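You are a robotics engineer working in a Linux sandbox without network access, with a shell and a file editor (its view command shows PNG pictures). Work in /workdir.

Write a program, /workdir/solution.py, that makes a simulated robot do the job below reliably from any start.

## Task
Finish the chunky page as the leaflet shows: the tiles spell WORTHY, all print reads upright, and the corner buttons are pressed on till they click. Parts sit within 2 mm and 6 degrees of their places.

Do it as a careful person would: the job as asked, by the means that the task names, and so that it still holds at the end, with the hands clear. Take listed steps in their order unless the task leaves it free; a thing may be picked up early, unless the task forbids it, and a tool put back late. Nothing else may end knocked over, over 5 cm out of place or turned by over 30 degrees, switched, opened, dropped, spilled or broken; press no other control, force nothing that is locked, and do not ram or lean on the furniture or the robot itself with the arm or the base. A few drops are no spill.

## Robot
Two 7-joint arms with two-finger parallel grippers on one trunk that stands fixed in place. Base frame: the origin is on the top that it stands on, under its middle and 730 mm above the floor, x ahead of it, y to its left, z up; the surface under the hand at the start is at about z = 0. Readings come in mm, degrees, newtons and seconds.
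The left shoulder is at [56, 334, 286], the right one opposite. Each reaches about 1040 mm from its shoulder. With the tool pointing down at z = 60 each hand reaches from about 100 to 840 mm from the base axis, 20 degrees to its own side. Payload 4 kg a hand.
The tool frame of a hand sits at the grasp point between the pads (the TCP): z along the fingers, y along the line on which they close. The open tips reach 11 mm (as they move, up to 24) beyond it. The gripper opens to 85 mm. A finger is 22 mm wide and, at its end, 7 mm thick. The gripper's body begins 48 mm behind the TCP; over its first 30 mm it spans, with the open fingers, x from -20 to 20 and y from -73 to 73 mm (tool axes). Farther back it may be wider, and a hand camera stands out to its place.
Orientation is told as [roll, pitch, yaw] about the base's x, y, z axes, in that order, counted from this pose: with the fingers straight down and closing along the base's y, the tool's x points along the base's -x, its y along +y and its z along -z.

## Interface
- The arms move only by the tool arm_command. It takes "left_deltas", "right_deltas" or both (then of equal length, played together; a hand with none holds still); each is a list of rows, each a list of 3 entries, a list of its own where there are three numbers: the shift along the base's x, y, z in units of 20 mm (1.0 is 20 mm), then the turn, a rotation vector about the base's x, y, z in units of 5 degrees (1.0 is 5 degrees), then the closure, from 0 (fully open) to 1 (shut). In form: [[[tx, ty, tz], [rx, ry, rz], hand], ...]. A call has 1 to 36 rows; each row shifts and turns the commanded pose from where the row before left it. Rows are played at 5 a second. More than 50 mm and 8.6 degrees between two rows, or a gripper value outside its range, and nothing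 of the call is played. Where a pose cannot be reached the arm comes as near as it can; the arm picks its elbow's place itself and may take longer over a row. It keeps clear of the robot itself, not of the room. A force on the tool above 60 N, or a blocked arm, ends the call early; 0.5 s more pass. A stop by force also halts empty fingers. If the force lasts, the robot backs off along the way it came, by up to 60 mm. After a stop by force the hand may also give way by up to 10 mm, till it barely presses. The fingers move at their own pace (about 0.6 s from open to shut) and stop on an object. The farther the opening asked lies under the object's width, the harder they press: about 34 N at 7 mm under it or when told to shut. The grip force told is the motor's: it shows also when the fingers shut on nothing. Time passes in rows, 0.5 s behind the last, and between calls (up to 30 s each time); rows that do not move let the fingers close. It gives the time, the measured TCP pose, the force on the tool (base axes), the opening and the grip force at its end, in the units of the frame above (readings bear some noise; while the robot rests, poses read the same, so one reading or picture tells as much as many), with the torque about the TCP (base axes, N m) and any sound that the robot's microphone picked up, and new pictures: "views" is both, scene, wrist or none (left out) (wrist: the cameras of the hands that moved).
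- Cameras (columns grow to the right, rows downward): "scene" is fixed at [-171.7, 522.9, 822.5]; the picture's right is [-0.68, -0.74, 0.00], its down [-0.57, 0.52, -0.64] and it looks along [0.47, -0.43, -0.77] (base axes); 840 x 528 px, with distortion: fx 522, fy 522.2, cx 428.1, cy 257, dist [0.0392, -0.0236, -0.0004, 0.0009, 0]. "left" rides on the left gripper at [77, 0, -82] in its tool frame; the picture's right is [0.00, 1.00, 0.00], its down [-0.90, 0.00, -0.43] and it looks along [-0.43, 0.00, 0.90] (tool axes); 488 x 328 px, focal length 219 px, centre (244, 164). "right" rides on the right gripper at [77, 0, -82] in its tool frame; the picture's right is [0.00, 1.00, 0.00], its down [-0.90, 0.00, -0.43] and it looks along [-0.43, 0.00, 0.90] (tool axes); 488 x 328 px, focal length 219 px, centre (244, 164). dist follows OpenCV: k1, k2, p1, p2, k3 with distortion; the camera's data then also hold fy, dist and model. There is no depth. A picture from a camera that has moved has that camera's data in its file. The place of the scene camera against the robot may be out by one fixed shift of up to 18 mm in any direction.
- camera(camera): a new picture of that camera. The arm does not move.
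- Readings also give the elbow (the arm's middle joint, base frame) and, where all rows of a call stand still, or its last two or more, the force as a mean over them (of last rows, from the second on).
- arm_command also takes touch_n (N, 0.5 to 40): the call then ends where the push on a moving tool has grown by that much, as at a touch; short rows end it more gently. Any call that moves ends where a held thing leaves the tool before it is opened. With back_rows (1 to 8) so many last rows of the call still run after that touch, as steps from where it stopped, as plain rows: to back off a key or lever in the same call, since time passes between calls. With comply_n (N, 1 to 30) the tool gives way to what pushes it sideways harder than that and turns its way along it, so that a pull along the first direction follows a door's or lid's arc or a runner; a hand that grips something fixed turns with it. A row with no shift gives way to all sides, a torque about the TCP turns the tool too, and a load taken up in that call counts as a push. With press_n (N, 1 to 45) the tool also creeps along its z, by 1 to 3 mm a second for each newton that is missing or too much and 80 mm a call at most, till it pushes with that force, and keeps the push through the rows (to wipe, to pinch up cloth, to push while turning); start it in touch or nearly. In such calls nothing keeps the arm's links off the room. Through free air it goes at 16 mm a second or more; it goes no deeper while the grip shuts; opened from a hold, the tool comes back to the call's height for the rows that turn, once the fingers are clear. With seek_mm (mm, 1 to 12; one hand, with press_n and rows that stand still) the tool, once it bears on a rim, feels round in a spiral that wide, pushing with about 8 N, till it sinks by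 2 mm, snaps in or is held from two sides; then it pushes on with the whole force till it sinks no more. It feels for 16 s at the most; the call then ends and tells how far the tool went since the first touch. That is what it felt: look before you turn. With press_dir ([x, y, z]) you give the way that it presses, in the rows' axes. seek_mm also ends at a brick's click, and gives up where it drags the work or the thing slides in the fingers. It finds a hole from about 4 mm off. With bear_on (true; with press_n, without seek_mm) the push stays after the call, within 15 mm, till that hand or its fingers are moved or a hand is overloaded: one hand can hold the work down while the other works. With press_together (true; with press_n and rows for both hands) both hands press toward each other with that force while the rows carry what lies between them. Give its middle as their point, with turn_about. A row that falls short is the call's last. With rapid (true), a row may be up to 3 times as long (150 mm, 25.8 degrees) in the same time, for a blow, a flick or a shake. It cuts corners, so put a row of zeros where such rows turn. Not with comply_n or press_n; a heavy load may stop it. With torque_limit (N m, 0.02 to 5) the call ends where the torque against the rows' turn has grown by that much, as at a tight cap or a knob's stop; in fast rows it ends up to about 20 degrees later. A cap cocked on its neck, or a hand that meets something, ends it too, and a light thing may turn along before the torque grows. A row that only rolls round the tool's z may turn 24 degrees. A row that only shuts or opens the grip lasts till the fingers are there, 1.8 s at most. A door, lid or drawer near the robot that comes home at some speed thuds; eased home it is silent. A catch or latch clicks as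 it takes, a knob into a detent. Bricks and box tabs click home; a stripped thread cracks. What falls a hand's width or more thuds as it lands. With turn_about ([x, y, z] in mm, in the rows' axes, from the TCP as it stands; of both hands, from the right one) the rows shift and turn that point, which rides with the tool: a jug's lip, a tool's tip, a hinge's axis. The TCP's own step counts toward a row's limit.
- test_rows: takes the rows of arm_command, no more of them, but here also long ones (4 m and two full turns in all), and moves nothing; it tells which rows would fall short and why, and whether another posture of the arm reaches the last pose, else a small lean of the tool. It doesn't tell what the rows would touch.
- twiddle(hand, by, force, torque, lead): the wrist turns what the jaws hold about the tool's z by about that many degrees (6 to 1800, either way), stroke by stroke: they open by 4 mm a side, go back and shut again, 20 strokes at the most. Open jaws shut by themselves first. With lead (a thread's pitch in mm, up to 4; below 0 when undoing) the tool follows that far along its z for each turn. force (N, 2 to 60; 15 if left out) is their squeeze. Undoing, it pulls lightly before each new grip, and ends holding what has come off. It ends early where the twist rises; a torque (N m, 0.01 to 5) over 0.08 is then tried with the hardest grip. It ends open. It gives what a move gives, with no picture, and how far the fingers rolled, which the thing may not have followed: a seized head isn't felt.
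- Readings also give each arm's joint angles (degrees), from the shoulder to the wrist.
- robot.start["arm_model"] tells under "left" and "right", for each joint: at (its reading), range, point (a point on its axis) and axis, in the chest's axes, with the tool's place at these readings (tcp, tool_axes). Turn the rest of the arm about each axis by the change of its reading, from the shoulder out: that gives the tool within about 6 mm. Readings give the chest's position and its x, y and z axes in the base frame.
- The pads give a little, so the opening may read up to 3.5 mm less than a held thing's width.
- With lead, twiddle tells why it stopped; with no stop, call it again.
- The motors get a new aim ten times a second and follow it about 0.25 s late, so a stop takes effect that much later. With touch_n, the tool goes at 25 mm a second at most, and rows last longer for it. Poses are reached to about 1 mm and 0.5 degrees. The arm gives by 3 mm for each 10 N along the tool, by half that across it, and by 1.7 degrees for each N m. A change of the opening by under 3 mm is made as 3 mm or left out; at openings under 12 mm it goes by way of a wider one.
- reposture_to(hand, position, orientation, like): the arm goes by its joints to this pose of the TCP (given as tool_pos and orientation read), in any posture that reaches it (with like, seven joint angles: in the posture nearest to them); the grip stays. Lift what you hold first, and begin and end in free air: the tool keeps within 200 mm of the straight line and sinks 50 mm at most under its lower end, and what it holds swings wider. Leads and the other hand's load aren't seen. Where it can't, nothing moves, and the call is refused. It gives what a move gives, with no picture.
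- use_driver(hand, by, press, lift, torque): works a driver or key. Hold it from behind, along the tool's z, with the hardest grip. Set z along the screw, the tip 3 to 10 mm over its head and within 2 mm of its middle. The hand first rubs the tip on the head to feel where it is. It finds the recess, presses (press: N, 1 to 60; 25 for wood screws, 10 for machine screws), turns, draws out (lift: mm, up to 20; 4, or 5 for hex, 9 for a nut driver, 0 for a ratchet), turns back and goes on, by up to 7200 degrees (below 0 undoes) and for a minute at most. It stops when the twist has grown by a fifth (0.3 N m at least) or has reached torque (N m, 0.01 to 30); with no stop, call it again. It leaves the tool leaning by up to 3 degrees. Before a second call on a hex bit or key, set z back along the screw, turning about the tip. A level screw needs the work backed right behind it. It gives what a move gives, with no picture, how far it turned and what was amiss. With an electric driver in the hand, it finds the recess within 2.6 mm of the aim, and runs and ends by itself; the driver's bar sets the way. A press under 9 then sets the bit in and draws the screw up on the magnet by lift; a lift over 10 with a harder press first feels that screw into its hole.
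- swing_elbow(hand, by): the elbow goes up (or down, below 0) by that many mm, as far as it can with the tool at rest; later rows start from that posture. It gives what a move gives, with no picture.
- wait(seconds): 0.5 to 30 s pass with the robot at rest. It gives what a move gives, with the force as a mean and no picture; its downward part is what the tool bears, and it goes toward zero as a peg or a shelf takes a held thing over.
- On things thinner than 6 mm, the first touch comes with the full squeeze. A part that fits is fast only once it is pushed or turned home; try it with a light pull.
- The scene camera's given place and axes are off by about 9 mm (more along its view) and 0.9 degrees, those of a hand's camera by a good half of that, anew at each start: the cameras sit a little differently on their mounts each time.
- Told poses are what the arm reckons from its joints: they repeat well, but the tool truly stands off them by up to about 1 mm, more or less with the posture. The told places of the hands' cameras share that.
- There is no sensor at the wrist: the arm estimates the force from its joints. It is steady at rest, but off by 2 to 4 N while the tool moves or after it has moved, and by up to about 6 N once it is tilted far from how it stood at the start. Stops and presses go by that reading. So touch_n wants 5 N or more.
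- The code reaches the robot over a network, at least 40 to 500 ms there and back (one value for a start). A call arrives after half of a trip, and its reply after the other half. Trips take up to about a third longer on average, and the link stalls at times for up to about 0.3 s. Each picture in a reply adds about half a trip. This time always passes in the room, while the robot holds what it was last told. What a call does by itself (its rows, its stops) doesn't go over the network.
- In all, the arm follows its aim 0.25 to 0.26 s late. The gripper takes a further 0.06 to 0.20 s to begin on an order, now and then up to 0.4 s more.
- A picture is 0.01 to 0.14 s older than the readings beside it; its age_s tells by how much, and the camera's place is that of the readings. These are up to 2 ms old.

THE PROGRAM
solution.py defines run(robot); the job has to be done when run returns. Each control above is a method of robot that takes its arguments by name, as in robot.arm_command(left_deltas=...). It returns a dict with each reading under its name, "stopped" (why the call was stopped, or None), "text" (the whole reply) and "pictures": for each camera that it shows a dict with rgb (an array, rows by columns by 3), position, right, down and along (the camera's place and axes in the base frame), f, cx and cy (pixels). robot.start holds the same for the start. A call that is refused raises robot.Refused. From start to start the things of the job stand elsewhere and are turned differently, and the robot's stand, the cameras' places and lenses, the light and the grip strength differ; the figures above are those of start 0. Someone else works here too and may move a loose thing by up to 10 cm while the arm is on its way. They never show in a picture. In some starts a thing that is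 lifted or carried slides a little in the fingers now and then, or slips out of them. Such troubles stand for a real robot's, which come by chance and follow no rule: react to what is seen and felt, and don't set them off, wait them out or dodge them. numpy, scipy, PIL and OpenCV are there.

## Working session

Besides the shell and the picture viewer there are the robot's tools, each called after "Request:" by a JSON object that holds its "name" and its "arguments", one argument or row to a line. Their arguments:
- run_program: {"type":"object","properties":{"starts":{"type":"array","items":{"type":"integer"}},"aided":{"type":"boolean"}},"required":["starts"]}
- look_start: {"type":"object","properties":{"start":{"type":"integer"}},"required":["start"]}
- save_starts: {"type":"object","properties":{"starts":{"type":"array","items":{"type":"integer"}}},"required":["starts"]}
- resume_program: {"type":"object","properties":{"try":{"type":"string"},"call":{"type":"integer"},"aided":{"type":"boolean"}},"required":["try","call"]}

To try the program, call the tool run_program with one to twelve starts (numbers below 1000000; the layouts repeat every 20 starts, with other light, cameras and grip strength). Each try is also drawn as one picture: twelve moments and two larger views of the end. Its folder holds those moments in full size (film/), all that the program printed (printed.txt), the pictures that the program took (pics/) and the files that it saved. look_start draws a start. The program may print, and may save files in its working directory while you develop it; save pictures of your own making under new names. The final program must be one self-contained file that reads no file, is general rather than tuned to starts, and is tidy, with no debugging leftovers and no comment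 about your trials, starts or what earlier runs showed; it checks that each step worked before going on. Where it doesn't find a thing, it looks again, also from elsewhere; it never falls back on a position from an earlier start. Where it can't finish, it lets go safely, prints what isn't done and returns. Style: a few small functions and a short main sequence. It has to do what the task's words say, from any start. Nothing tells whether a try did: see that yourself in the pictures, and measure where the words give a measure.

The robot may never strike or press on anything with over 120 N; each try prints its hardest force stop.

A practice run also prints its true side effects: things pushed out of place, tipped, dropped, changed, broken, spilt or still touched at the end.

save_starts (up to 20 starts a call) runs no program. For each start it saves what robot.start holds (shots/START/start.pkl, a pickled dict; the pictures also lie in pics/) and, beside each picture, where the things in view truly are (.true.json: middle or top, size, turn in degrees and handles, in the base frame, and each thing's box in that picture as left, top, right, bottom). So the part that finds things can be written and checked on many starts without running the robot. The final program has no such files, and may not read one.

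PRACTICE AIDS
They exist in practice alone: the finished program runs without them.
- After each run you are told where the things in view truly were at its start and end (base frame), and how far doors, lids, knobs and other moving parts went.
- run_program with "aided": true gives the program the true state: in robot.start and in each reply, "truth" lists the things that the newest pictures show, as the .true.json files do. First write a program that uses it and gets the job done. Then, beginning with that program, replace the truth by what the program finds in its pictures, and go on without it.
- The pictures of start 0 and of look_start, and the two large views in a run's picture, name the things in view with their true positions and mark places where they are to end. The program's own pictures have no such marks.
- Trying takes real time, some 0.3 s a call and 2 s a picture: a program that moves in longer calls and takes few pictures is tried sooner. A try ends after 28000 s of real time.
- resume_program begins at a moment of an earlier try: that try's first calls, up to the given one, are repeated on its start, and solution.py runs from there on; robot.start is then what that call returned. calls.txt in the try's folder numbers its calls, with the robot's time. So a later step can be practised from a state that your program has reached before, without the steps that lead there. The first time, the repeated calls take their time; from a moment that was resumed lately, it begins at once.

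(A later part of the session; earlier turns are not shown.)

```bash
cd /workdir; ls; ls src dev runs; wc -l src/* dev/*.py; cat src/a_base.py src/b_view.py src/c_page.py
```

```text
dev
pics
runs
shots
solution.py
src
start0
dev:
a.png
b.png
c.png
cal1.pkl
collect.py
lib0.py
lib1.py
m0.png
m1.png
pg.py
rec.py
sol.py
t1.py
t2.py
t3.py
t4.py
truth.py

runs:
002_start8
003_start0
004_start1
005_start1
006_start1
007_start1
008_start1
008_start13
008_start27

src:
a_base.py
b_view.py
c_page.py
e_arm.py
f_setup.py
  100 src/a_base.py
   72 src/b_view.py
  128 src/c_page.py
  187 src/e_arm.py
   60 src/f_setup.py
   45 dev/collect.py
   31 dev/lib0.py
   67 dev/lib1.py
   79 dev/pg.py
   26 dev/rec.py
  547 dev/sol.py
   10 dev/t1.py
   24 dev/t2.py
   36 dev/t3.py
    7 dev/t4.py
   16 dev/truth.py
 1435 total
"""Finish the chunky page: six letter tiles, the plaque, three butterflies and four buttons.

Both hand cameras are calibrated on the page's pockets. Each part is then found by fitting its
shape to hand-camera pictures, picked up, lined up with its place by sight, put in and checked.
Lengths are in mm, angles in degrees, and a pose is a 4x4 matrix.
"""
import itertools

import cv2
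import numpy as np
from scipy.spatial.transform import Rotation

BOARD_TOP = 8.0
PAGE_TOP = 14.0
PAGE_HALF = np.array([74.0, 105.0])
POCKET_DEPTH = 4.0


# ---------------------------------------------------------------- geometry

def turn(x=0.0, y=0.0, z=0.0):
    """The pose that only turns, by this rotation vector."""
    pose = np.eye(4)
    pose[:3, :3] = cv2.Rodrigues(np.radians([x, y, z]))[0]
    return pose


def shift(x=0.0, y=0.0, z=0.0):
    pose = np.eye(4)
    pose[:3, 3] = x, y, z
    return pose


def placed(pose, position):
    """The same orientation at another position."""
    return shift(*(position - pose[:3, 3])) @ pose


def nudged(pose, change):
    """The pose shifted and turned in its own axes."""
    return pose @ shift(*change[:3]) @ turn(*change[3:6])


def difference(pose, other):
    """Shift and rotation vector, in the base's axes, that lead from pose to other."""
    spin = Rotation.from_matrix(other[:3, :3] @ pose[:3, :3].T).as_rotvec(degrees=True)
    return np.r_[other[:3, 3] - pose[:3, 3], spin]


def carry(pose, points):
    return np.asarray(points) @ pose[:3, :3].T + pose[:3, 3]


def inverse(pose):
    return np.linalg.inv(pose)


def length(vectors):
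    return np.linalg.norm(vectors, axis=-1)


def unit(vectors):
    return vectors / np.maximum(length(vectors)[..., None], 1e-9)


def wrap(angle):
    return (angle + 180) % 360 - 180


def heading(vector):
    return np.degrees(np.arctan2(vector[1], vector[0]))


def tilt(pose):
    return np.degrees(np.arccos(np.clip(pose[2, 2], -1, 1)))


def at_height(points, z):
    points = np.asarray(points, float)
    return np.concatenate([points, np.full(points.shape[:-1] + (1,), z)], axis=-1)


def grid(xs, ys):
    return np.stack(np.meshgrid(xs, ys), axis=-1)


def solve(misfit, prior, size, scale, rounds=3):
    """Robust Gauss-Newton from zero; misfit(x) may hold outliers beyond scale, prior(x) not."""
    x = np.zeros(size)
    both = lambda y: np.r_[misfit(y) / scale, prior(y)]
    start, count = both(x), len(misfit(x))
    slopes = np.stack([both(step) - start for step in np.eye(size) * 0.01], axis=1) / 0.01
    for _ in range(2 * rounds):
        error = start + slopes @ x
        weight = np.ones(len(error))
        weight[:count] = 1 / np.sqrt(1 + error[:count] ** 2)
        x = np.linalg.lstsq(slopes * weight[:, None], -start * weight, rcond=None)[0]
    return x


# ---------------------------------------------------------------- pictures

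def sample(image, pixels):
    """Values of an image at pixel positions of any array shape."""
    flat = pixels.reshape(-1, 2).astype(np.float32)
    rows = np.resize(flat, (len(flat) // 1024 + 1, 1024, 2))
    values = cv2.remap(image, rows, None, cv2.INTER_LINEAR, borderMode=cv2.BORDER_REPLICATE)
    return values.reshape((-1,) + image.shape[2:])[:len(flat)].reshape(pixels.shape[:-1] + image.shape[2:])


class View:
    """A picture, the camera's pose, and which of its pixels the fingers leave free."""

    def __init__(self, picture, mount, tool=None, opening=None):
        self.told = np.eye(4)
        self.told[:3] = np.stack([picture[key] for key in ("right", "down", "along", "position")], axis=1)
        self.camera = self.told @ mount
        self.tool = tool
        self.focal = picture["f"]
        self.middle = np.array([picture["cx"], picture["cy"]]) - 0.5
        self.rgb = picture["rgb"].astype(np.float32) / 255
        self.light = cv2.GaussianBlur(self.rgb ** 2.2, (0, 0), 0.6)
        self.free = np.pad(np.ones(np.array(self.rgb.shape[:2]) - 4, np.float32), 2)
        for side in (-1, 1) if tool is not None else ():
            tip = tip_reach(opening)
            corners = [(x * half, side * (opening / 2 + y), z) for x in (-1, 1) for half, y, z in
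                       ((12, -1, tip + 1), (12, 10, tip + 1), (13, -1, tip - 40), (20, 24, tip - 25), (22, 50, -40))]
            outline = cv2.convexHull(self.project(carry(tool, corners)).astype(np.int32))
            cv2.fillConvexPoly(self.free, outline, 0)
            cv2.polylines(self.free, [outline], True, 0, 7)

    def project(self, points, camera=None):
        camera = self.camera if camera is None else camera
        local = (points - camera[:3, 3]) @ camera[:3, :3]
        return self.focal * local[..., :2] / np.maximum(local[..., 2:], 1) + self.middle

    def unproject(self, pixels, z):
        """Where the rays through these pixels meet the level z."""
        rays = at_height((pixels - self.middle) / self.focal, 1) @ self.camera[:3, :3].T
        return self.camera[:3, 3] + rays * (z - self.camera[2, 3]) / np.minimum(rays[..., 2:], -1e-3)

    def sees(self, points):
        return sample(self.free, self.project(points)) > 0.99

    def across(self, points, tangents, outward):
        """Pixels of edge points, and the outward directions across the edges there."""
        pixels = self.project(points)
        normals = unit(self.project(points + 0.1 * tangents) - pixels)[..., ::-1] * [1, -1]
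        sign = np.sign(np.sum((self.project(points + 0.1 * outward) - pixels) * normals, axis=-1))
        return pixels, normals * np.where(sign < 0, -1, 1)[..., None]

    def snap(self, pixels, normals, reach, inside, bounded):
        """Offsets to the likeliest edges along the normals, and those edges' contrast.

        Where bounded is set, the edge is one at which the map inside falls off."""
        steps = np.arange(-reach - 1, reach + 1.01, 0.5)
        lines = pixels[:, None] + steps[:, None] * normals[:, None]
        sideways = normals[:, None, ::-1] * [1, -1]
        profile = sum(sample(self.light, lines + k * sideways) for k in (-1, 0, 1)) / 3
        slope = length(profile[:, 2:] - profile[:, :-2])
        contrast = slope / np.sqrt(length(profile[:, 1:-1]) + 0.02)
        within = sample(inside, lines[:, 1:-1] - 1.5 * normals[:, None])
        beyond = sample(inside, lines[:, 1:-1] + 1.5 * normals[:, None])
        fitting = np.where(bounded[:, None], np.clip(within - beyond, 0, 1), np.minimum(within, beyond))
        merit = np.sqrt(contrast) * (0.12 + fitting) * np.exp(-0.5 * (steps[1:-1] / reach) ** 2)
        peak = (slope[:, 1:-1] >= slope[:, :-2]) & (slope[:, 1:-1] > slope[:, 2:])
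        best, row = np.argmax(merit[:, 1:-1] * peak, axis=1) + 1, np.arange(len(pixels))
        before, top, after = (slope[row, best + k] for k in (-1, 0, 1))
        fraction = np.clip(0.5 * (before - after) / np.minimum(before - 2 * top + after, -1e-6), -1, 1)
        return steps[best + 1] + 0.5 * fraction, contrast[row, best] * peak[row, best - 1]


# ---------------------------------------------------------------- the page

# Pockets, in the page's axes (x to the reader's right, y up): x, y, turn, upper width, lower width, height.
POCKETS = [(22.7 * (k - 2.5), 58.9, 0, 20.1, 20.1, 23.1) for k in range(6)] + [
    (24.0, -13.0, -4, 55.1, 55.1, 73.1), (-38.0, 11.0, 20, 23.1, 12.9, 19.6),
    (-35.9, -47.1, -20, 17.5, 9.5, 14.8), (12.1, -77.9, 10, 20.1, 11.1, 16.7)]
STUDS = [(-58.0, 89.0), (58.0, 89.0), (-58.0, -89.0), (58.0, -89.0)]
PRINT_GRID = at_height(grid(np.arange(-76, 76.1, 0.5), np.arange(-107, 107.1, 0.5)), 0)


def trapezoid(x, y, angle, upper, lower, height):
    corners = np.array([(-lower, -height), (lower, -height), (upper, height), (-upper, height)]) / 2
    return carry(shift(x, y) @ turn(z=angle), at_height(corners, 0))[:, :2]


def along_outline(polygon, spacing, margin):
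    """Points on an anticlockwise polygon's sides, with the sides' directions and outward normals."""
    points, tangents = [], []
    for start, end in zip(polygon, np.roll(polygon, -1, axis=0)):
        size = length(end - start)
        count = int(max(size - 2 * margin, 0) / spacing) + 1
        inset = margin / size if count > 1 else 0.5
        points.append(start + np.outer(np.linspace(inset, 1 - inset, count), end - start))
        tangents.append(np.tile(unit(end - start), (count, 1)))
    points, tangents = at_height(np.vstack(points), 0), at_height(np.vstack(tangents), 0)
    return points, tangents, np.cross(tangents, [0, 0, 1])


POCKET_EDGES = [np.vstack(item) for item in zip(*(along_outline(trapezoid(*p), 2.5, 2) for p in POCKETS))]
POCKET_EDGES = [item[np.abs(POCKET_EDGES[0][:, 0]) < 66] for item in POCKET_EDGES]


def search_page(view):
    """How well, and in which pose, the page's pattern of light and dark shows in a view."""
    xs, ys = np.arange(40, 640, 2.0), np.arange(-480, 560, 2.0)
    flat = sample(view.rgb[..., 0].copy(), view.project(at_height(grid(xs, ys), PAGE_TOP)))
    best = (0.0, None)
    for yaw in range(-180, 180, 4):
        pattern = np.full((131, 131), 0.3, np.float32)
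        for outline, shade in [(trapezoid(0, 0, 0, 148, 148, 210), 1.0)] + [(trapezoid(*p), 0.25) for p in POCKETS]:
            corners = carry(turn(z=yaw), at_height(outline, 0))[:, :2] / 2 + 65
            cv2.fillConvexPoly(pattern, np.int32(corners * 16), shade, shift=4)
        _, match, _, (column, row) = cv2.minMaxLoc(cv2.matchTemplate(flat, pattern, cv2.TM_CCOEFF_NORMED))
        if match > best[0]:
            best = (match, shift(xs[column + 65], ys[row + 65], PAGE_TOP) @ turn(z=yaw))
    return best


def pocket_edges(view, page, reach):
    """Pocket edges that a view shows: their points on the page, their pixels and their normals."""
    points, tangents, outward = POCKET_EDGES
    world = carry(page, points)
    pixels, normals = view.across(world, tangents @ page[:3, :3].T, outward @ page[:3, :3].T)
    red = view.rgb[..., 0]
    dark = np.clip(2.2 - 2.5 * red / np.percentile(sample(red, pixels), 90), 0, 1).astype(np.float32)
    offsets, contrast = view.snap(pixels, normals, reach, dark, np.ones(len(points), bool))
    good = (contrast > 0.08) & view.sees(world)
    return points[good], (pixels + offsets[:, None] * normals)[good], normals[good]


def calibrate(views, page, mount, spread):
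    """Camera mount and page pose that explain the pockets in all views, and the share of edges that agree.

    spread tells how far the mount may be off: its shift and its turn."""
    for reach in (14, 10, 7, 4, 3, 2, 2):
        for view in views:
            view.camera = view.told @ mount
        found = [pocket_edges(view, page, reach) for view in views]

        def misfit(x):
            return np.concatenate([
                np.sum((view.project(carry(nudged(page, x), points), view.told @ nudged(mount, x[6:])) - pixels)
                       * normals, axis=1) for view, (points, pixels, normals) in zip(views, found)])

        def prior(x):
            moved = nudged(page, x)
            return np.r_[(moved[2, 3] - PAGE_TOP) / 0.3, moved[:2, 2] / 0.0005,
                         difference(np.eye(4), nudged(mount, x[6:])) / np.repeat(spread, 3)]

        change = solve(misfit, prior, 12, reach / 5)
        agreeing = np.sum(np.abs(misfit(change)) < 1) / (len(views) * len(POCKET_EDGES[0]))
        page, mount = nudged(page, change), nudged(mount, change[6:])
    for view in views:
        view.camera = view.told @ mount
    return mount, page, agreeing


def page_print(view, page):
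    """The page as a view shows it, laid flat at two pixels to the mm, and where it is visible."""
    world = carry(page, PRINT_GRID)
    return sample(np.sqrt(view.light[..., 1] + view.light[..., 2]), view.project(world)), view.sees(world)


def track_page(view, page, reference):
    """The page's exact pose in a view, by patches of its print; None if too few are seen."""
    pattern, known = reference
    slopes = np.stack(np.gradient(cv2.GaussianBlur(pattern, (0, 0), 1))[::-1], axis=-1)
    for reach in (10, 4, 3):
        flat, seen = page_print(view, page)
        flat = np.pad(flat, reach, mode="edge")
        found = []
        for row, column in itertools.product(range(0, 404, 13), range(0, 280, 13)):
            box = np.s_[row:row + 26, column:column + 26]
            point = PRINT_GRID[box].mean(axis=(0, 1))
            if not (seen[box].all() and known[box].all()) or length(point[:2] - STUDS).min() < 14:
                continue
            around = flat[row:row + 26 + 2 * reach, column:column + 26 + 2 * reach]
            match = cv2.matchTemplate(around, pattern[box], cv2.TM_CCOEFF_NORMED)
            _, top, _, (x, y) = cv2.minMaxLoc(match)
            if top < 0.75 or not (0 < x < 2 * reach and 0 < y < 2 * reach):
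                continue
            low, high = match[[y, y - 1], [x - 1, x]], match[[y, y + 1], [x + 1, x]]
            offset = np.array([x, y]) - reach + 0.5 * (low - high) / np.minimum(low + high - 2 * top, -1e-6)
            strengths, ways = np.linalg.eigh(np.einsum("ijk,ijl->kl", slopes[box], slopes[box]))
            found += [(point, point + at_height(offset / 2, 0), at_height(way, 0))
                      for way, strength in zip(ways.T, strengths) if strength > 0.2 * strengths[1]]
        if len(found) < 30:
            return None
        points, shown, ways = (np.array(item) for item in zip(*found))
        pixels, normals = view.across(carry(page, shown), np.cross(ways, [0, 0, 1]) @ page[:3, :3].T,
                                      ways @ page[:3, :3].T)
        misfit = lambda x: np.sum((view.project(carry(nudged(page, x), points)) - pixels) * normals, axis=1)
        change = solve(misfit, lambda x: x / [4, 4, 1.5, 0.3, 0.3, 1], 6, reach / 10, rounds=6)
        agreeing = np.sum(np.abs(misfit(change)) < 0.7)
        page = nudged(page, change)
    return page if agreeing >= 30 else None
```

```bash
cd /workdir; cat src/e_arm.py src/f_setup.py dev/rec.py dev/collect.py
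```

```text
# ---------------------------------------------------------------- the arms

UPPER_ARM, FOREARM, HAND = 421.0, 314.5, 309.5
OPEN = 85.0
DOWN = turn(y=180)
TRAVEL_HEIGHT = 85.0


class Blocked(Exception):
    """A move was stopped, refused or fell short."""


def tip_reach(opening):
    """How far the fingertips stand beyond the TCP."""
    return np.sqrt(57.15 ** 2 - (opening / 2 - 5.2) ** 2) - 33.0


def hand_points(opening):
    """Corners of the fingertips, and points on the rest of the hand, its camera and the wrist."""
    tip, half = tip_reach(opening), opening / 2
    fingers = [(x, side * (half + y), tip) for x in (-11, 11) for side in (-1, 1) for y in (0, 8)]
    rest = [(x, side * (half + 25), tip - 35) for x in (-14, 14) for side in (-1, 1)]
    rest += [(x, y, -55) for x in (-20, 20) for y in (-73, 73)]
    rest += [(x, y, z) for x in (62, 100) for y in (-16, 16) for z in (-74, -112)]
    rest += [(x, y, z) for x in (-46, 85) for y in (-46, 46) for z in (-170, -340)]
    return np.array(fingers), np.array(rest, float)


class Arm:
    """One arm. It is kept elbow up, and its poses are told by position, lean and the wrist's twist."""

    def __init__(self, robot, name):
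        self.robot, self.name = robot, name
        self.side = 1 if name == "right" else -1
        base = robot.start["arm_model"][name]["point"][0]
        self.shoulder = np.array(robot.start["chest position"]) + [base[0], base[1], 0]
        self.mount = np.eye(4)
        self.asked = OPEN
        self.page = self.reference = None
        self.read(robot.start)

    def read(self, reply):
        self.reply = reply
        self.pose = shift(*reply[f"{self.name}_tool_pos"])
        self.pose[:3, :3] = Rotation.from_euler("xyz", reply[f"{self.name}_orientation"], degrees=True).as_matrix()
        self.pose = self.pose @ DOWN
        self.joints = np.array(reply[f"{self.name}_joint angles"])
        self.opening = reply[f"{self.name}_gripper_width"]
        self.squeeze = reply[f"{self.name}_finger_force"]
        self.force = np.array(reply[f"{self.name}_contact_force"])

    def wrist(self, pose):
        return pose[:3, 3] - HAND * pose[:3, 2] - self.shoulder

    def coordinates(self, pose):
        """x, y, z, the lean as a level rotation vector, and the twist."""
        axis = np.cross([0, 0, 1], -pose[:3, 2])
        lean = unit(axis) * tilt(pose @ DOWN)
        yaw = heading((turn(*-lean) @ pose @ DOWN)[:, 0])
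        return np.r_[pose[:3, 3], lean[:2], wrap(180 + self.side * (yaw - heading(self.wrist(pose))))]

    def pose_at(self, coordinates):
        leaning = shift(*coordinates[:3]) @ turn(*coordinates[3:5])
        wrist = self.wrist(leaning @ DOWN)
        too_near = np.sqrt(max(252 ** 2 - wrist[2] ** 2, 0)) - length(wrist[:2])
        yaw = heading(wrist) + self.side * (coordinates[5] - 180)
        return shift(*unit(wrist[:2]) * max(too_near, 0)) @ leaning @ turn(z=yaw) @ DOWN

    def posture(self, pose):
        """Joint angles for a pose, with the elbow straight above the line from shoulder to wrist."""
        wrist = self.wrist(pose)
        reach, angle = length(wrist), lambda cosine: np.degrees(np.arccos(np.clip(cosine, -1, 1)))
        elbow = angle((reach ** 2 - UPPER_ARM ** 2 - FOREARM ** 2) / (2 * UPPER_ARM * FOREARM))
        upper = angle(wrist[2] / reach) - angle((UPPER_ARM ** 2 + reach ** 2 - FOREARM ** 2) / (2 * UPPER_ARM * reach))
        rest = turn(y=-upper - elbow) @ turn(z=-heading(wrist)) @ pose
        roll = (heading(rest[:, 2]) + 90) % 180 - 90
        rest = turn(z=-roll) @ rest
        bend = heading(rest[[2, 0], 2])
        twist = wrap(180 - self.side * heading((turn(y=-bend) @ rest)[:, 0]))
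        return np.array([self.side * heading(wrist), upper, 0, elbow, -self.side * roll, bend, twist])

    def reaches(self, pose):
        joints = self.posture(pose)
        return (252 < length(self.wrist(pose)) < 725 and joints[1] < 100 and abs(joints[5]) < 110
                and abs(self.coordinates(pose)[5]) < 158)

    def way(self, start, end, stride, sweep=8.0):
        """Poses from start to end, at most stride mm and sweep degrees apart."""
        first, last = self.coordinates(start), self.coordinates(end)
        count = int(length(last[:3] - first[:3]) / stride) + 1
        while True:
            poses = [self.pose_at(first + (last - first) * k / count) for k in range(1, count)] + [end]
            steps = np.array([difference(a, b) for a, b in zip([start] + poses, poses)])
            excess = max(length(steps[:, :3]).max() / stride, length(steps[:, 3:]).max() / sweep)
            if excess <= 1 or count > 200:
                return poses
            count = int(count * min(excess, 2)) + 1

    def rows(self, poses, opening):
        steps = [difference(a, b) for a, b in zip([self.pose] + poses, poses)]
        return [[list(s[:3] / 20), list(s[3:] / 5), float(np.clip(1 - opening / OPEN, 0, 1))] for s in steps]

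    def play(self, poses, **options):
        """Go through the poses; tells whether the call ran to its end."""
        rows = self.rows(poses, self.asked)
        for first in range(0, len(rows), 36):
            self.read(self.robot.arm_command(**{f"{self.name}_deltas": rows[first:first + 36]}, **options))
            if self.reply["stopped"]:
                return False
        return True

    def move(self, *stops, stride=40.0):
        """Go through free air by way of these poses."""
        poses = [pose for a, b in zip((self.pose,) + stops, stops) for pose in self.way(a, b, stride)]
        done = self.play(poses)
        miss = difference(self.pose, stops[-1])
        if not done or length(miss[:3]) > 8 or length(miss[3:]) > 4:
            raise Blocked(self.reply["stopped"] or "the pose is out of reach")

    def feel(self, goal, stride=3.0, force=6.0):
        """Go toward the goal until the hand touches something; tells whether it got there untouched."""
        return self.play(self.way(self.pose, goal, stride), touch_n=force)

    def grip(self, opening):
        self.asked = opening
        self.play([self.pose] * 2)

    def reposture(self, pose):
        angles = Rotation.from_matrix((pose @ DOWN)[:3, :3]).as_euler("xyz", degrees=True)
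        try:
            self.read(self.robot.reposture_to(hand=self.name, position=list(pose[:3, 3]), orientation=list(angles),
                                              like=list(self.posture(pose))))
        except self.robot.Refused as refusal:
            raise Blocked(str(refusal)) from refusal
        if self.reply["stopped"]:
            raise Blocked(self.reply["stopped"])

    def gate(self, pose):
        """The nearest upright pose at travelling height where the hand can turn freely."""
        here = self.coordinates(pose)
        front = 440 if self.page is None else self.page[0, 3] + 120
        spots = (grid(np.arange(-500, 501, 10), np.arange(-800, 801, 10)) + here[:2]).reshape(-1, 2)
        own, other = length(spots - self.shoulder[:2]), length(spots - self.shoulder[:2] * [1, -1])
        spots = spots[(spots[:, 0] > 210) & (spots[:, 0] < front) & (own > 280) & (own < 650) & (other > 230)]
        spot = spots[np.argmin(length(spots - here[:2]))]
        return self.pose_at(np.r_[spot, np.clip(here[2], TRAVEL_HEIGHT, 230), 0, 0, here[5]])

    def route(self, goal):
        """Stops up to where the wrist is turned, and the stops from there to the goal."""
        first, last = self.gate(self.pose), self.gate(goal)
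        rise = [shift(z=max(TRAVEL_HEIGHT - 15 - self.pose[2, 3], 0)) @ self.pose, first]
        turned = self.pose_at(np.r_[self.coordinates(first)[:5], self.coordinates(last)[5]])
        return rise, [turned, last, shift(z=max(TRAVEL_HEIGHT - 15 - goal[2, 3], 0)) @ goal, goal]

    def travel(self, goal):
        leave, arrive = self.route(goal)
        if abs(self.coordinates(goal)[5] - self.coordinates(self.pose)[5]) > 45 or abs(self.joints[2]) > 30:
            self.move(*distinct(self.pose, leave))
            self.reposture(arrive[0])
            self.move(*distinct(self.pose, arrive))
        elif length(difference(self.pose, goal)[:2]) < 15:
            self.move(goal)
        else:
            self.move(*distinct(self.pose, leave + arrive[1:]))

    def may_go(self, *goals, opening=OPEN):
        """Whether the robot itself leaves room to go to these poses, one after the other."""
        leave, arrive = self.route(goals[0])
        stops = distinct(self.pose, leave + arrive + list(goals[1:]))
        poses = [pose for a, b in zip([self.pose] + stops, stops) for pose in self.way(a, b, 150, 60)]
        try:
            return "short" not in self.robot.test_rows(**{f"{self.name}_deltas": self.rows(poses, opening)})["text"]
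        except self.robot.Refused:
            return False

    def look(self):
        self.play([self.pose], views="none")
        picture = self.robot.camera(camera=self.name)["pictures"][self.name]
        return View(picture, self.mount, self.pose, self.opening)


def distinct(start, stops):
    """The stops without those that only repeat the one before."""
    kept = [b for a, b in zip([start] + stops, stops[:-1]) if np.abs(difference(a, b)).max() > 2]
    return kept + stops[-1:]


# ---------------------------------------------------------------- getting ready

def upright(x, y, z, yaw):
    return shift(x, y, z) @ turn(z=yaw) @ DOWN


def aimed(orientation, target, distance):
    """The tool pose that has the target in the middle of the hand camera's picture."""
    focus = np.array([77, 0, -82]) + distance * np.array([-0.43, 0, 0.9])
    return placed(orientation, target - orientation[:3, :3] @ focus)


def park(arm):
    """Out of the other arm's way, with the camera turned to the middle."""
    middle = 0 if arm.page is None else arm.page[1, 3]
    y = middle - 450 if arm.side > 0 else max(middle + 450, 520)
    goal = arm.pose_at([330, y, 230, 0, 0, -90])
    if length(difference(arm.pose, goal)[:3]) > 20:
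        arm.travel(goal)


def find_page(robot, arm):
    """Roughly where the page lies: from the first pictures, or else from places above the table."""
    found = [search_page(View(picture, np.eye(4))) for picture in robot.start["pictures"].values()]
    for y in (-50, 100, -200):
        if max(match for match, _ in found) > 0.6:
            break
        arm.travel(upright(380, y, 280, 180))
        found.append(search_page(arm.look()))
    match, page = max(found, key=lambda item: item[0])
    return page if match > 0.45 else None


def study_page(arm, page):
    """Calibrate the arm's camera on the page and keep the page's print. Returns the views taken."""
    views = []
    for twist, lean, distance in ((100, 0, 150), (-110, 0, 150), (0, 25, 205)):
        for outward in (0, 15, 30):
            straight = arm.pose_at(np.r_[page[:3, 3] + [0, 0, 230], 0, 0, twist]) @ turn(y=lean)
            goal = aimed(turn(*np.cross([0, 0, outward], unit(page[:3, 3] - arm.shoulder))) @ straight,
                         page[:3, 3], distance)
            if arm.reaches(goal):
                arm.travel(goal)
                views.append(arm.look())
                break
    pages = [search_page(view) for view in views]
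    page = max(pages, key=lambda item: item[0])[1]
    arm.mount, arm.page, agreeing = calibrate(views, page, np.eye(4), (8, 0.6))
    exact = calibrate(views[-1:], arm.page, arm.mount, (2, 0.3))[1]
    arm.reference = page_print(views[-1], exact)
    views[-1].camera = views[-1].told @ arm.mount
    return views, agreeing


def survey_poses(arm):
    x, y = arm.page[:2, 3]
    return [upright(x + 50, y - arm.side * 230, 220, 180), upright(x, y - arm.side * 130, 220, -90 * arm.side),
            upright(x, y - arm.side * 350, 220, -90 * arm.side)]


# ---- dev recorder
import pickle, time, traceback
SHOTS=[]; LOGF=open('log.txt','w')
def log(*a):
    print(*[np.round(x,2) if isinstance(x,(np.ndarray,float)) else x for x in a],file=LOGF,flush=True)
class Spy:
    def __init__(s,r): s._r=r; s.start=r.start; s.Refused=r.Refused; s.truth=r.start.get('truth')
    def __getattr__(s,k):
        fn=getattr(s._r,k)
        def call(**kw):
            rep=fn(**kw)
            if rep.get('truth'): s.truth=rep['truth']
            ex=[l[:150] for l in rep['text'].split('\n') if not l.startswith(('left_','right_','chest','clock','left joints','right joints','taken','stops so','every row','hardest','stopped'))]
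            if rep.get('stopped') or ex: log('   !',k,rep.get('clock'),(rep.get('stopped') or '')[:110],ex)
            if rep.get('pictures'): s.pic=rep['pictures']
            return rep
        return call
TAG=['']
_look=Arm.look
def look(self,*a,**k):
    v=_look(self,*a,**k); p=dict(self.robot.pic[self.name]); p['rgb']=cv2.imencode('.png',p['rgb'])[1]
    v.id=len(SHOTS)
    SHOTS.append(dict(tag=TAG[0],hand=self.name,pic=p,tool=self.pose,w=self.opening,truth=self.robot.truth,mount=self.mount,page=self.page,q=self.joints,t=self.reply['clock']))
    return v
Arm.look=look
def dump(**kw): pickle.dump(dict(shots=SHOTS,**kw),open('shots.pkl','wb'))
def run(robot):
    robot=Spy(robot); arms=[Arm(robot,'left'),Arm(robot,'right')]; L,R=arms
    try:
        for a in arms: a.reposture(a.pose_at([370,a.pose[1,3],260,0,0,90]))
        page=find_page(robot,R); log('page',page[:3,3],heading(page[:,0]))
        L.page=R.page=page
        things={}
        for a,o in ((R,L),(L,R)):
            park(o); TAG[0]='page'
            views,ag=study_page(a,page); page=a.page
            log(a.name,len(views),ag,a.page[:3,3],heading(a.page[:,0]),difference(np.eye(4),a.mount))
            TAG[0]='survey'
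            for g in survey_poses(a):
                a.travel(g); a.look()
        for s in SHOTS:
            for t in s['truth']:
                if any(k in t['name'] for k in('tile','plaque','butterfly','button')): things[(t['name'],tuple(t['centre']))]=t
        log(len(things),'things')
        todo=list(things.values())
        for a,o in ((L,R),(R,L)):
            park(o)
            for t in [t for t in todo if (t['centre'][1]>page[1,3])==(a is L)]:
                c=np.array(t['centre']); TAG[0]='look %s %d %d'%(t['name'],c[0],c[1])
                tw=a.coordinates(a.pose)[5]; done=[]
                for k in range(2 if not t['tilt'] else 3):
                    cands=[]
                    for twist in range(-150,151,30):
                        for lean in (0,15,30):
                            for d in range(0,360,45) if lean else [0]:
                                o_=a.pose_at(np.r_[c+[0,0,300],0,0,twist]); o_=turn(lean*np.cos(np.radians(d)),lean*np.sin(np.radians(d)))@o_
                                for dist in (165,230):
                                    g=aimed(o_,c,dist); pts=carry(g,np.vstack(hand_points(85)))
                                    if not a.reaches(g) or (pts[:,0]>page[0,3]+185+.42*pts[:,2]).any() or pts[:,2].min()<45: continue
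                                    cands.append((lean+dist/3+abs(twist-tw)/10+sum(max(0,100-abs(twist-u)) for u in done),twist,g))
                    cands.sort(key=lambda x:x[0])
                    for _,twist,g in cands[:25]:
                        if (g[0,3]>260 and length(g[:2,3]-a.shoulder[:2])>260) or a.may_go(g):
                            try: a.travel(g)
                            except Blocked as e: log('blocked',e,t['name']); continue
                            a.look(); done.append(twist); log(t['name'],c,g[:3,3],a.joints.round()); break
                    else: log('NO VIEW',t['name'],c)
        for a in arms: park(a)
    except Exception:
        log(traceback.format_exc()); print('EXC')
    dump(arms={a.name:dict(mount=a.mount,page=a.page,reference=a.reference) for a in arms})
```

```bash
cd /workdir; cat src/a_base.py src/b_view.py src/c_page.py src/e_arm.py src/f_setup.py > dev/sol.py; cat dev/sol.py dev/rec.py dev/collect.py > solution.py; python -c "import solution" ; rm -f log.txt; cat dev/truth.py; python - <<'E'
import json
t=json.load(open('shots/0/pics/000_scene.true.json'))
print(str(t)[:1500])
E
```

```text
import json,glob,pickle
short={'pink':'W','orange':'O','yellow':'R','green':'T','teal':'H','blue l':'Y','verse':'PL','large':'BL','small':'BS','gold':'BG','corner':'b','chunky':'PAGE','page':'LEAF','blue p':'BOARD'}
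for s in range(20):
    T={}
    for c in ('scene','left','right'):
        t=json.load(open(f'shots/{s}/pics/000_{c}.true.json'))
        for th in t['things']: T[(th['name'],tuple(th['centre']))]=th
    st=pickle.load(open(f'shots/{s}/start.pkl','rb'))
    o=[]
    for th in T.values():
        n=[v for k,v in short.items() if th['name'].startswith(k)]
        n=n[0] if n else th['name']
        c=[int(x) for x in th['centre']]
        o.append(f"{n}({c[0]},{c[1]},{c[2]}"+(f" TILT{th['tilt']}" if th['tilt'] else '')+(f" y{int(th['yaw'])}" if n in('PAGE','LEAF','BOARD') else '')+")")
    print(s,' '.join(o))
    print('    ',st['left_tool_pos'],st['right_tool_pos'],st['chest position'],st['chest axes'][0],st['pictures']['scene']['position'],st['pictures']['left']['f'],st['pictures']['right']['f'])
{'time_s': 0.0, 'things': [{'name': 'pink letter tile', 'centre': [241.0, 443.0, 11.0], 'size': [19.0, 22.0, 14.0], 'yaw': 59.0, 'tilt': 33, 'foot_top_z': [-1.0, 22.0], 'box': [284, 415, 300, 434]}, {'name': 'orange letter tile', 'centre': [498.0, 126.0, 15.0], 'size': [19.0, 22.0, 14.0], 'yaw': 94.0, 'tilt': 0, 'foot_top_z': [8.0, 22.0], 'box': [343, 234, 357, 248]}, {'name': 'yellow letter tile', 'centre': [354.0, 305.0, 15.0], 'size': [19.0, 22.0, 14.0], 'yaw': -134.0, 'tilt': 0, 'foot_top_z': [8.0, 22.0]}, {'name': 'green letter tile', 'centre': [159.0, 148.0, 7.0], 'size': [19.0, 22.0, 14.0], 'yaw': -58.0, 'tilt': 0, 'foot_top_z': [0.0, 14.0], 'box': [451, 341, 462, 356]}, {'name': 'teal letter tile', 'centre': [236.0, 381.0, 15.0], 'size': [19.0, 22.0, 14.0], 'yaw': 71.0, 'tilt': 0, 'foot_top_z': [8.0, 22.0], 'box': [317, 391, 333, 411]}, {'name': 'blue letter tile', 'centre': [396.0, 423.0, 15.0], 'size': [19.0, 22.0, 14.0], 'yaw': -80.0, 'tilt': 0, 'foot_top_z': [8.0,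 22.0], 'box': [243, 348, 261, 364]}, {'name': 'verse plaque', 'centre': [471.0, 374.0, 15.0], 'size': [54.0, 72.0, 13.0], 'yaw': -95.0, 'tilt': 0, 'foot_top_z': [8.0, 21.0]}, {'name': 'large chunky butterfly', 'centre': [489.0, -1.0, 16.0], 'size': [53.0, 38.0, 15.0], 'yaw': -67.0, 'tilt': 0, 'foot_top_z': [8.0, 23.0], 'box': [385, 202, 408, 221]}, {'name': 'small chunky butterfly', 'centre': [528.0, -252.0, 8.0], 'size': [40.0, 28.0, 15.0], 'yaw': 115.0, 'tilt': 0, 'foot_top_z': [0.0, 15.0], 'box': [456
```

Request:
{"name": "run_program", "arguments": {
  "starts": [0],
  "aided": true
}}

```text
start 0: the program ran to its end; ended at 370 s after 197 calls; force stops 0; side effects: none; picture: runs/009_start0/film.png
truly, at the start (base frame, mm): pink letter tile middle [241.0, 443.0, 11.0], turned 59.0 degrees; orange letter tile middle [498.0, 126.0, 15.0], turned 94.0 degrees; yellow letter tile middle [354.0, 305.0, 15.0], turned -134.0 degrees; green letter tile middle [159.0, 148.0, 7.0], turned -58.0 degrees; teal letter tile middle [236.0, 381.0, 15.0], turned 71.0 degrees; blue letter tile middle [396.0, 423.0, 15.0], turned -80.0 degrees; verse plaque middle [471.0, 374.0, 15.0], turned -95.0 degrees; large chunky butterfly middle [489.0, -1.0, 16.0], turned -67.0 degrees; small chunky butterfly middle [528.0, -252.0, 8.0], turned 115.0 degrees; gold chunky butterfly middle [348.0, -380.0, 10.0], turned 60.0 degrees; corner button middle [456.0, -76.0, 13.0], turned -36.0 degrees; corner button middle [359.0, -211.0, 13.0], turned 174.0 degrees; corner button middle [271.0, -321.0, 13.0], turned 103.0 degrees; corner button middle [197.0, -308.0, 13.0], turned 120.0 degrees; page leaflet middle [627.0, 30.0, 133.0], turned -90.0 degrees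; blue project board middle [355.0, 30.0, 8.0], turned -90.0 degrees
truly, at the end (base frame, mm): pink letter tile middle [241.0, 443.0, 11.0], turned 59.0 degrees; yellow letter tile middle [354.0, 305.0, 15.0], turned -134.0 degrees; green letter tile middle [159.0, 148.0, 7.0], turned -58.0 degrees; teal letter tile middle [236.0, 381.0, 15.0], turned 71.0 degrees; blue letter tile middle [396.0, 423.0, 15.0], turned -80.0 degrees; verse plaque middle [471.0, 374.0, 15.0], turned -95.0 degrees; large chunky butterfly middle [489.0, -1.0, 16.0], turned -67.0 degrees; small chunky butterfly middle [528.0, -252.0, 8.0], turned 115.0 degrees; gold chunky butterfly middle [348.0, -380.0, 10.0], turned 60.0 degrees; corner button middle [456.0, -76.0, 13.0], turned -36.0 degrees; corner button middle [359.0, -211.0, 13.0], turned 174.0 degrees; corner button middle [271.0, -321.0, 13.0], turned 103.0 degrees; corner button middle [197.0, -308.0, 13.0], turned 120.0 degrees; shut green tin middle [357.0, 525.0, 11.0], turned -85.0 degrees; blue ribbon reel middle [345.0, -465.0, 9.0], turned -90.0 degrees; shut orange tin middle [308.0, 592.0, 11.0], turned -110.0 degrees
```

```bash
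cd /workdir; cat runs/009_start0/log.txt | cut -c1-200; ls -la runs/009_start0
```

```text
page [308.  60.  14.] -88.0
right 3 0.87 [335.97  29.94  15.22] -90.3 [-1.27  0.07  7.09  0.13  0.4   0.52]
left 3 0.94 [336.08  30.13  13.65] -89.41 [-3.85 -4.21  0.53  0.66 -0.03 -0.55]
14 things
pink letter tile [241. 443.  11.] [250.11 435.82  76.76] [ 10.  23.  27. 141.   6.  25.  68.]
pink letter tile [241. 443.  11.] [250.29 425.53  74.78] [  1.  22.  13. 142.  18.  26. -67.]
pink letter tile [241. 443.  11.] [259.11 455.27  74.09] [ -35.   27.    1.  130.   -5.   38. -142.]
orange letter tile [498. 126.  15.] [501.47 121.05  81.5 ] [  18.   40.  -11.   95.   10.   46. -159.]
orange letter tile [498. 126.  15.] [494.53 130.95  81.5 ] [25. 38.  1. 98. -1. 44. 31.]
yellow letter tile [354. 305.  15.] [349.04 308.46  81.5 ] [  7.  22.   4. 133.  -4.  25.  36.]
yellow letter tile [354. 305.  15.] [359.48 307.57  81.5 ] [  2.  23.  -3. 131.   3.  26. 148.]
green letter tile [159. 148.   7.] [164.16 127.74  70.42] [ 60.  27. -13. 132.  18.  37. 124.]
green letter tile [159. 148.   7.] [159.16 136.63  72.8 ] [ 71.  25.   2. 134.   8.  35.  15.]
teal letter tile [236. 381.  15.] [242.42 370.15  80.57] [ 25.  22.  27. 143.   2.  28.  13.]
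teal letter tile [236. 381.  15.] [249.73 363.15  77.86] [   8.   21.    4.  141.   16.   30. -125.]
blue letter tile [396. 423.  15.] [400.31 418.76  81.5 ] [ -11.   27.    4.  122.   -4.   31. -117.]
blue letter tile [396. 423.  15.] [390.17 421.39  81.5 ] [-16.  26.  -1. 124.   0.  30.   0.]
verse plaque [471. 374.  15.] [464.98 373.36  81.5 ] [ -8.  32.  -2. 112.   2.  37.  -2.]
verse plaque [471. 374.  15.] [473.45 379.53  81.5 ] [ -7.  32.  -0. 110.   1.  38. 120.]
large chunky butterfly [489.  -1.  16.] [485.32   3.8   82.5 ] [ 32.  45. -10.  84.   9.  52. -97.]
large chunky butterfly [489.  -1.  16.] [486.68  -6.59  82.5 ] [36. 44. -2. 85.  2. 51. 30.]
small chunky butterfly [ 528. -252.    8.] [ 506.28 -255.85   71.03] [ 16.  32.   7. 119.  -3.  15.  31.]
small chunky butterfly [ 528. -252.    8.] [ 516.26 -254.12   73.7 ] [ 13.  32.   2. 117.   5.  17. 144.]
gold chunky butterfly [ 348. -380.   10.] [ 352.64 -383.88   76.5 ] [ -7.  23.   4. 132.  -4.  25. 154.]
gold chunky butterfly [ 348. -380.   10.] [ 342.32 -382.08   76.5 ] [-10.  22.   1. 134.  -1.  24.  31.]
gold chunky butterfly [ 348. -380.   10.] [ 349.04 -374.04   76.5 ] [ -8.  23.   1. 133.  -0.  24. -91.]
corner button [456. -76.  13.] [452.73 -70.91  79.5 ] [ 27.  38. -10.  99.   9.  43. -99.]
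corner button [456. -76.  13.] [453.22 -81.38  79.5 ] [ 32.  37.  -1. 101.   1.  42.  30.]
corner button [ 359. -211.   13.] [ 355.25 -215.75   79.5 ] [ 21.  24.   0. 129.  -1.  27.  32.]
corner button [ 359. -211.   13.] [ 364.99 -211.87   79.5 ] [ 20.  25.  -1. 127.   1.  28. 150.]
corner button [ 271. -321.   13.] [ 293.39 -323.8    75.85] [  4.  26.   4. 130.  -2.  39. 154.]
corner button [ 271. -321.   13.] [ 278.1  -336.45   77.57] [-15.  24.  -2. 135. -12.  34.  56.]
corner button [ 197. -308.   13.] [ 215.14 -313.97   76.99] [ -2.  22.  -7. 143.   2.  31.  92.]
corner button [ 197. -308.   13.] [ 216.29 -302.35   76.68] [   6.   21.   -1.  143.   -3.   31. -115.]
total 13324
drwxr-xr-x  4 agent agent     4096 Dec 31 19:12 .
drwxr-xr-x 12 agent agent     4096 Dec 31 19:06 ..
-rw-r--r--  1 agent agent     4376 Jan  1  1970 calls.txt
drwxr-xr-x  2 agent agent     4096 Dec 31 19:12 film
-rw-r--r--  1 agent agent  1554960 Jan  1  1970 film.png
-rw-r--r--  1 agent agent     3122 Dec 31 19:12 log.txt
drwxr-xr-x  2 agent agent     4096 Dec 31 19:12 pics
-rw-r--r--  1 agent agent        0 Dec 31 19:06 printed.txt
-rw-r--r--  1 agent agent 12024716 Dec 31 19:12 shots.pkl
-rw-r--r--  1 agent agent    29586 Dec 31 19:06 solution.py
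```

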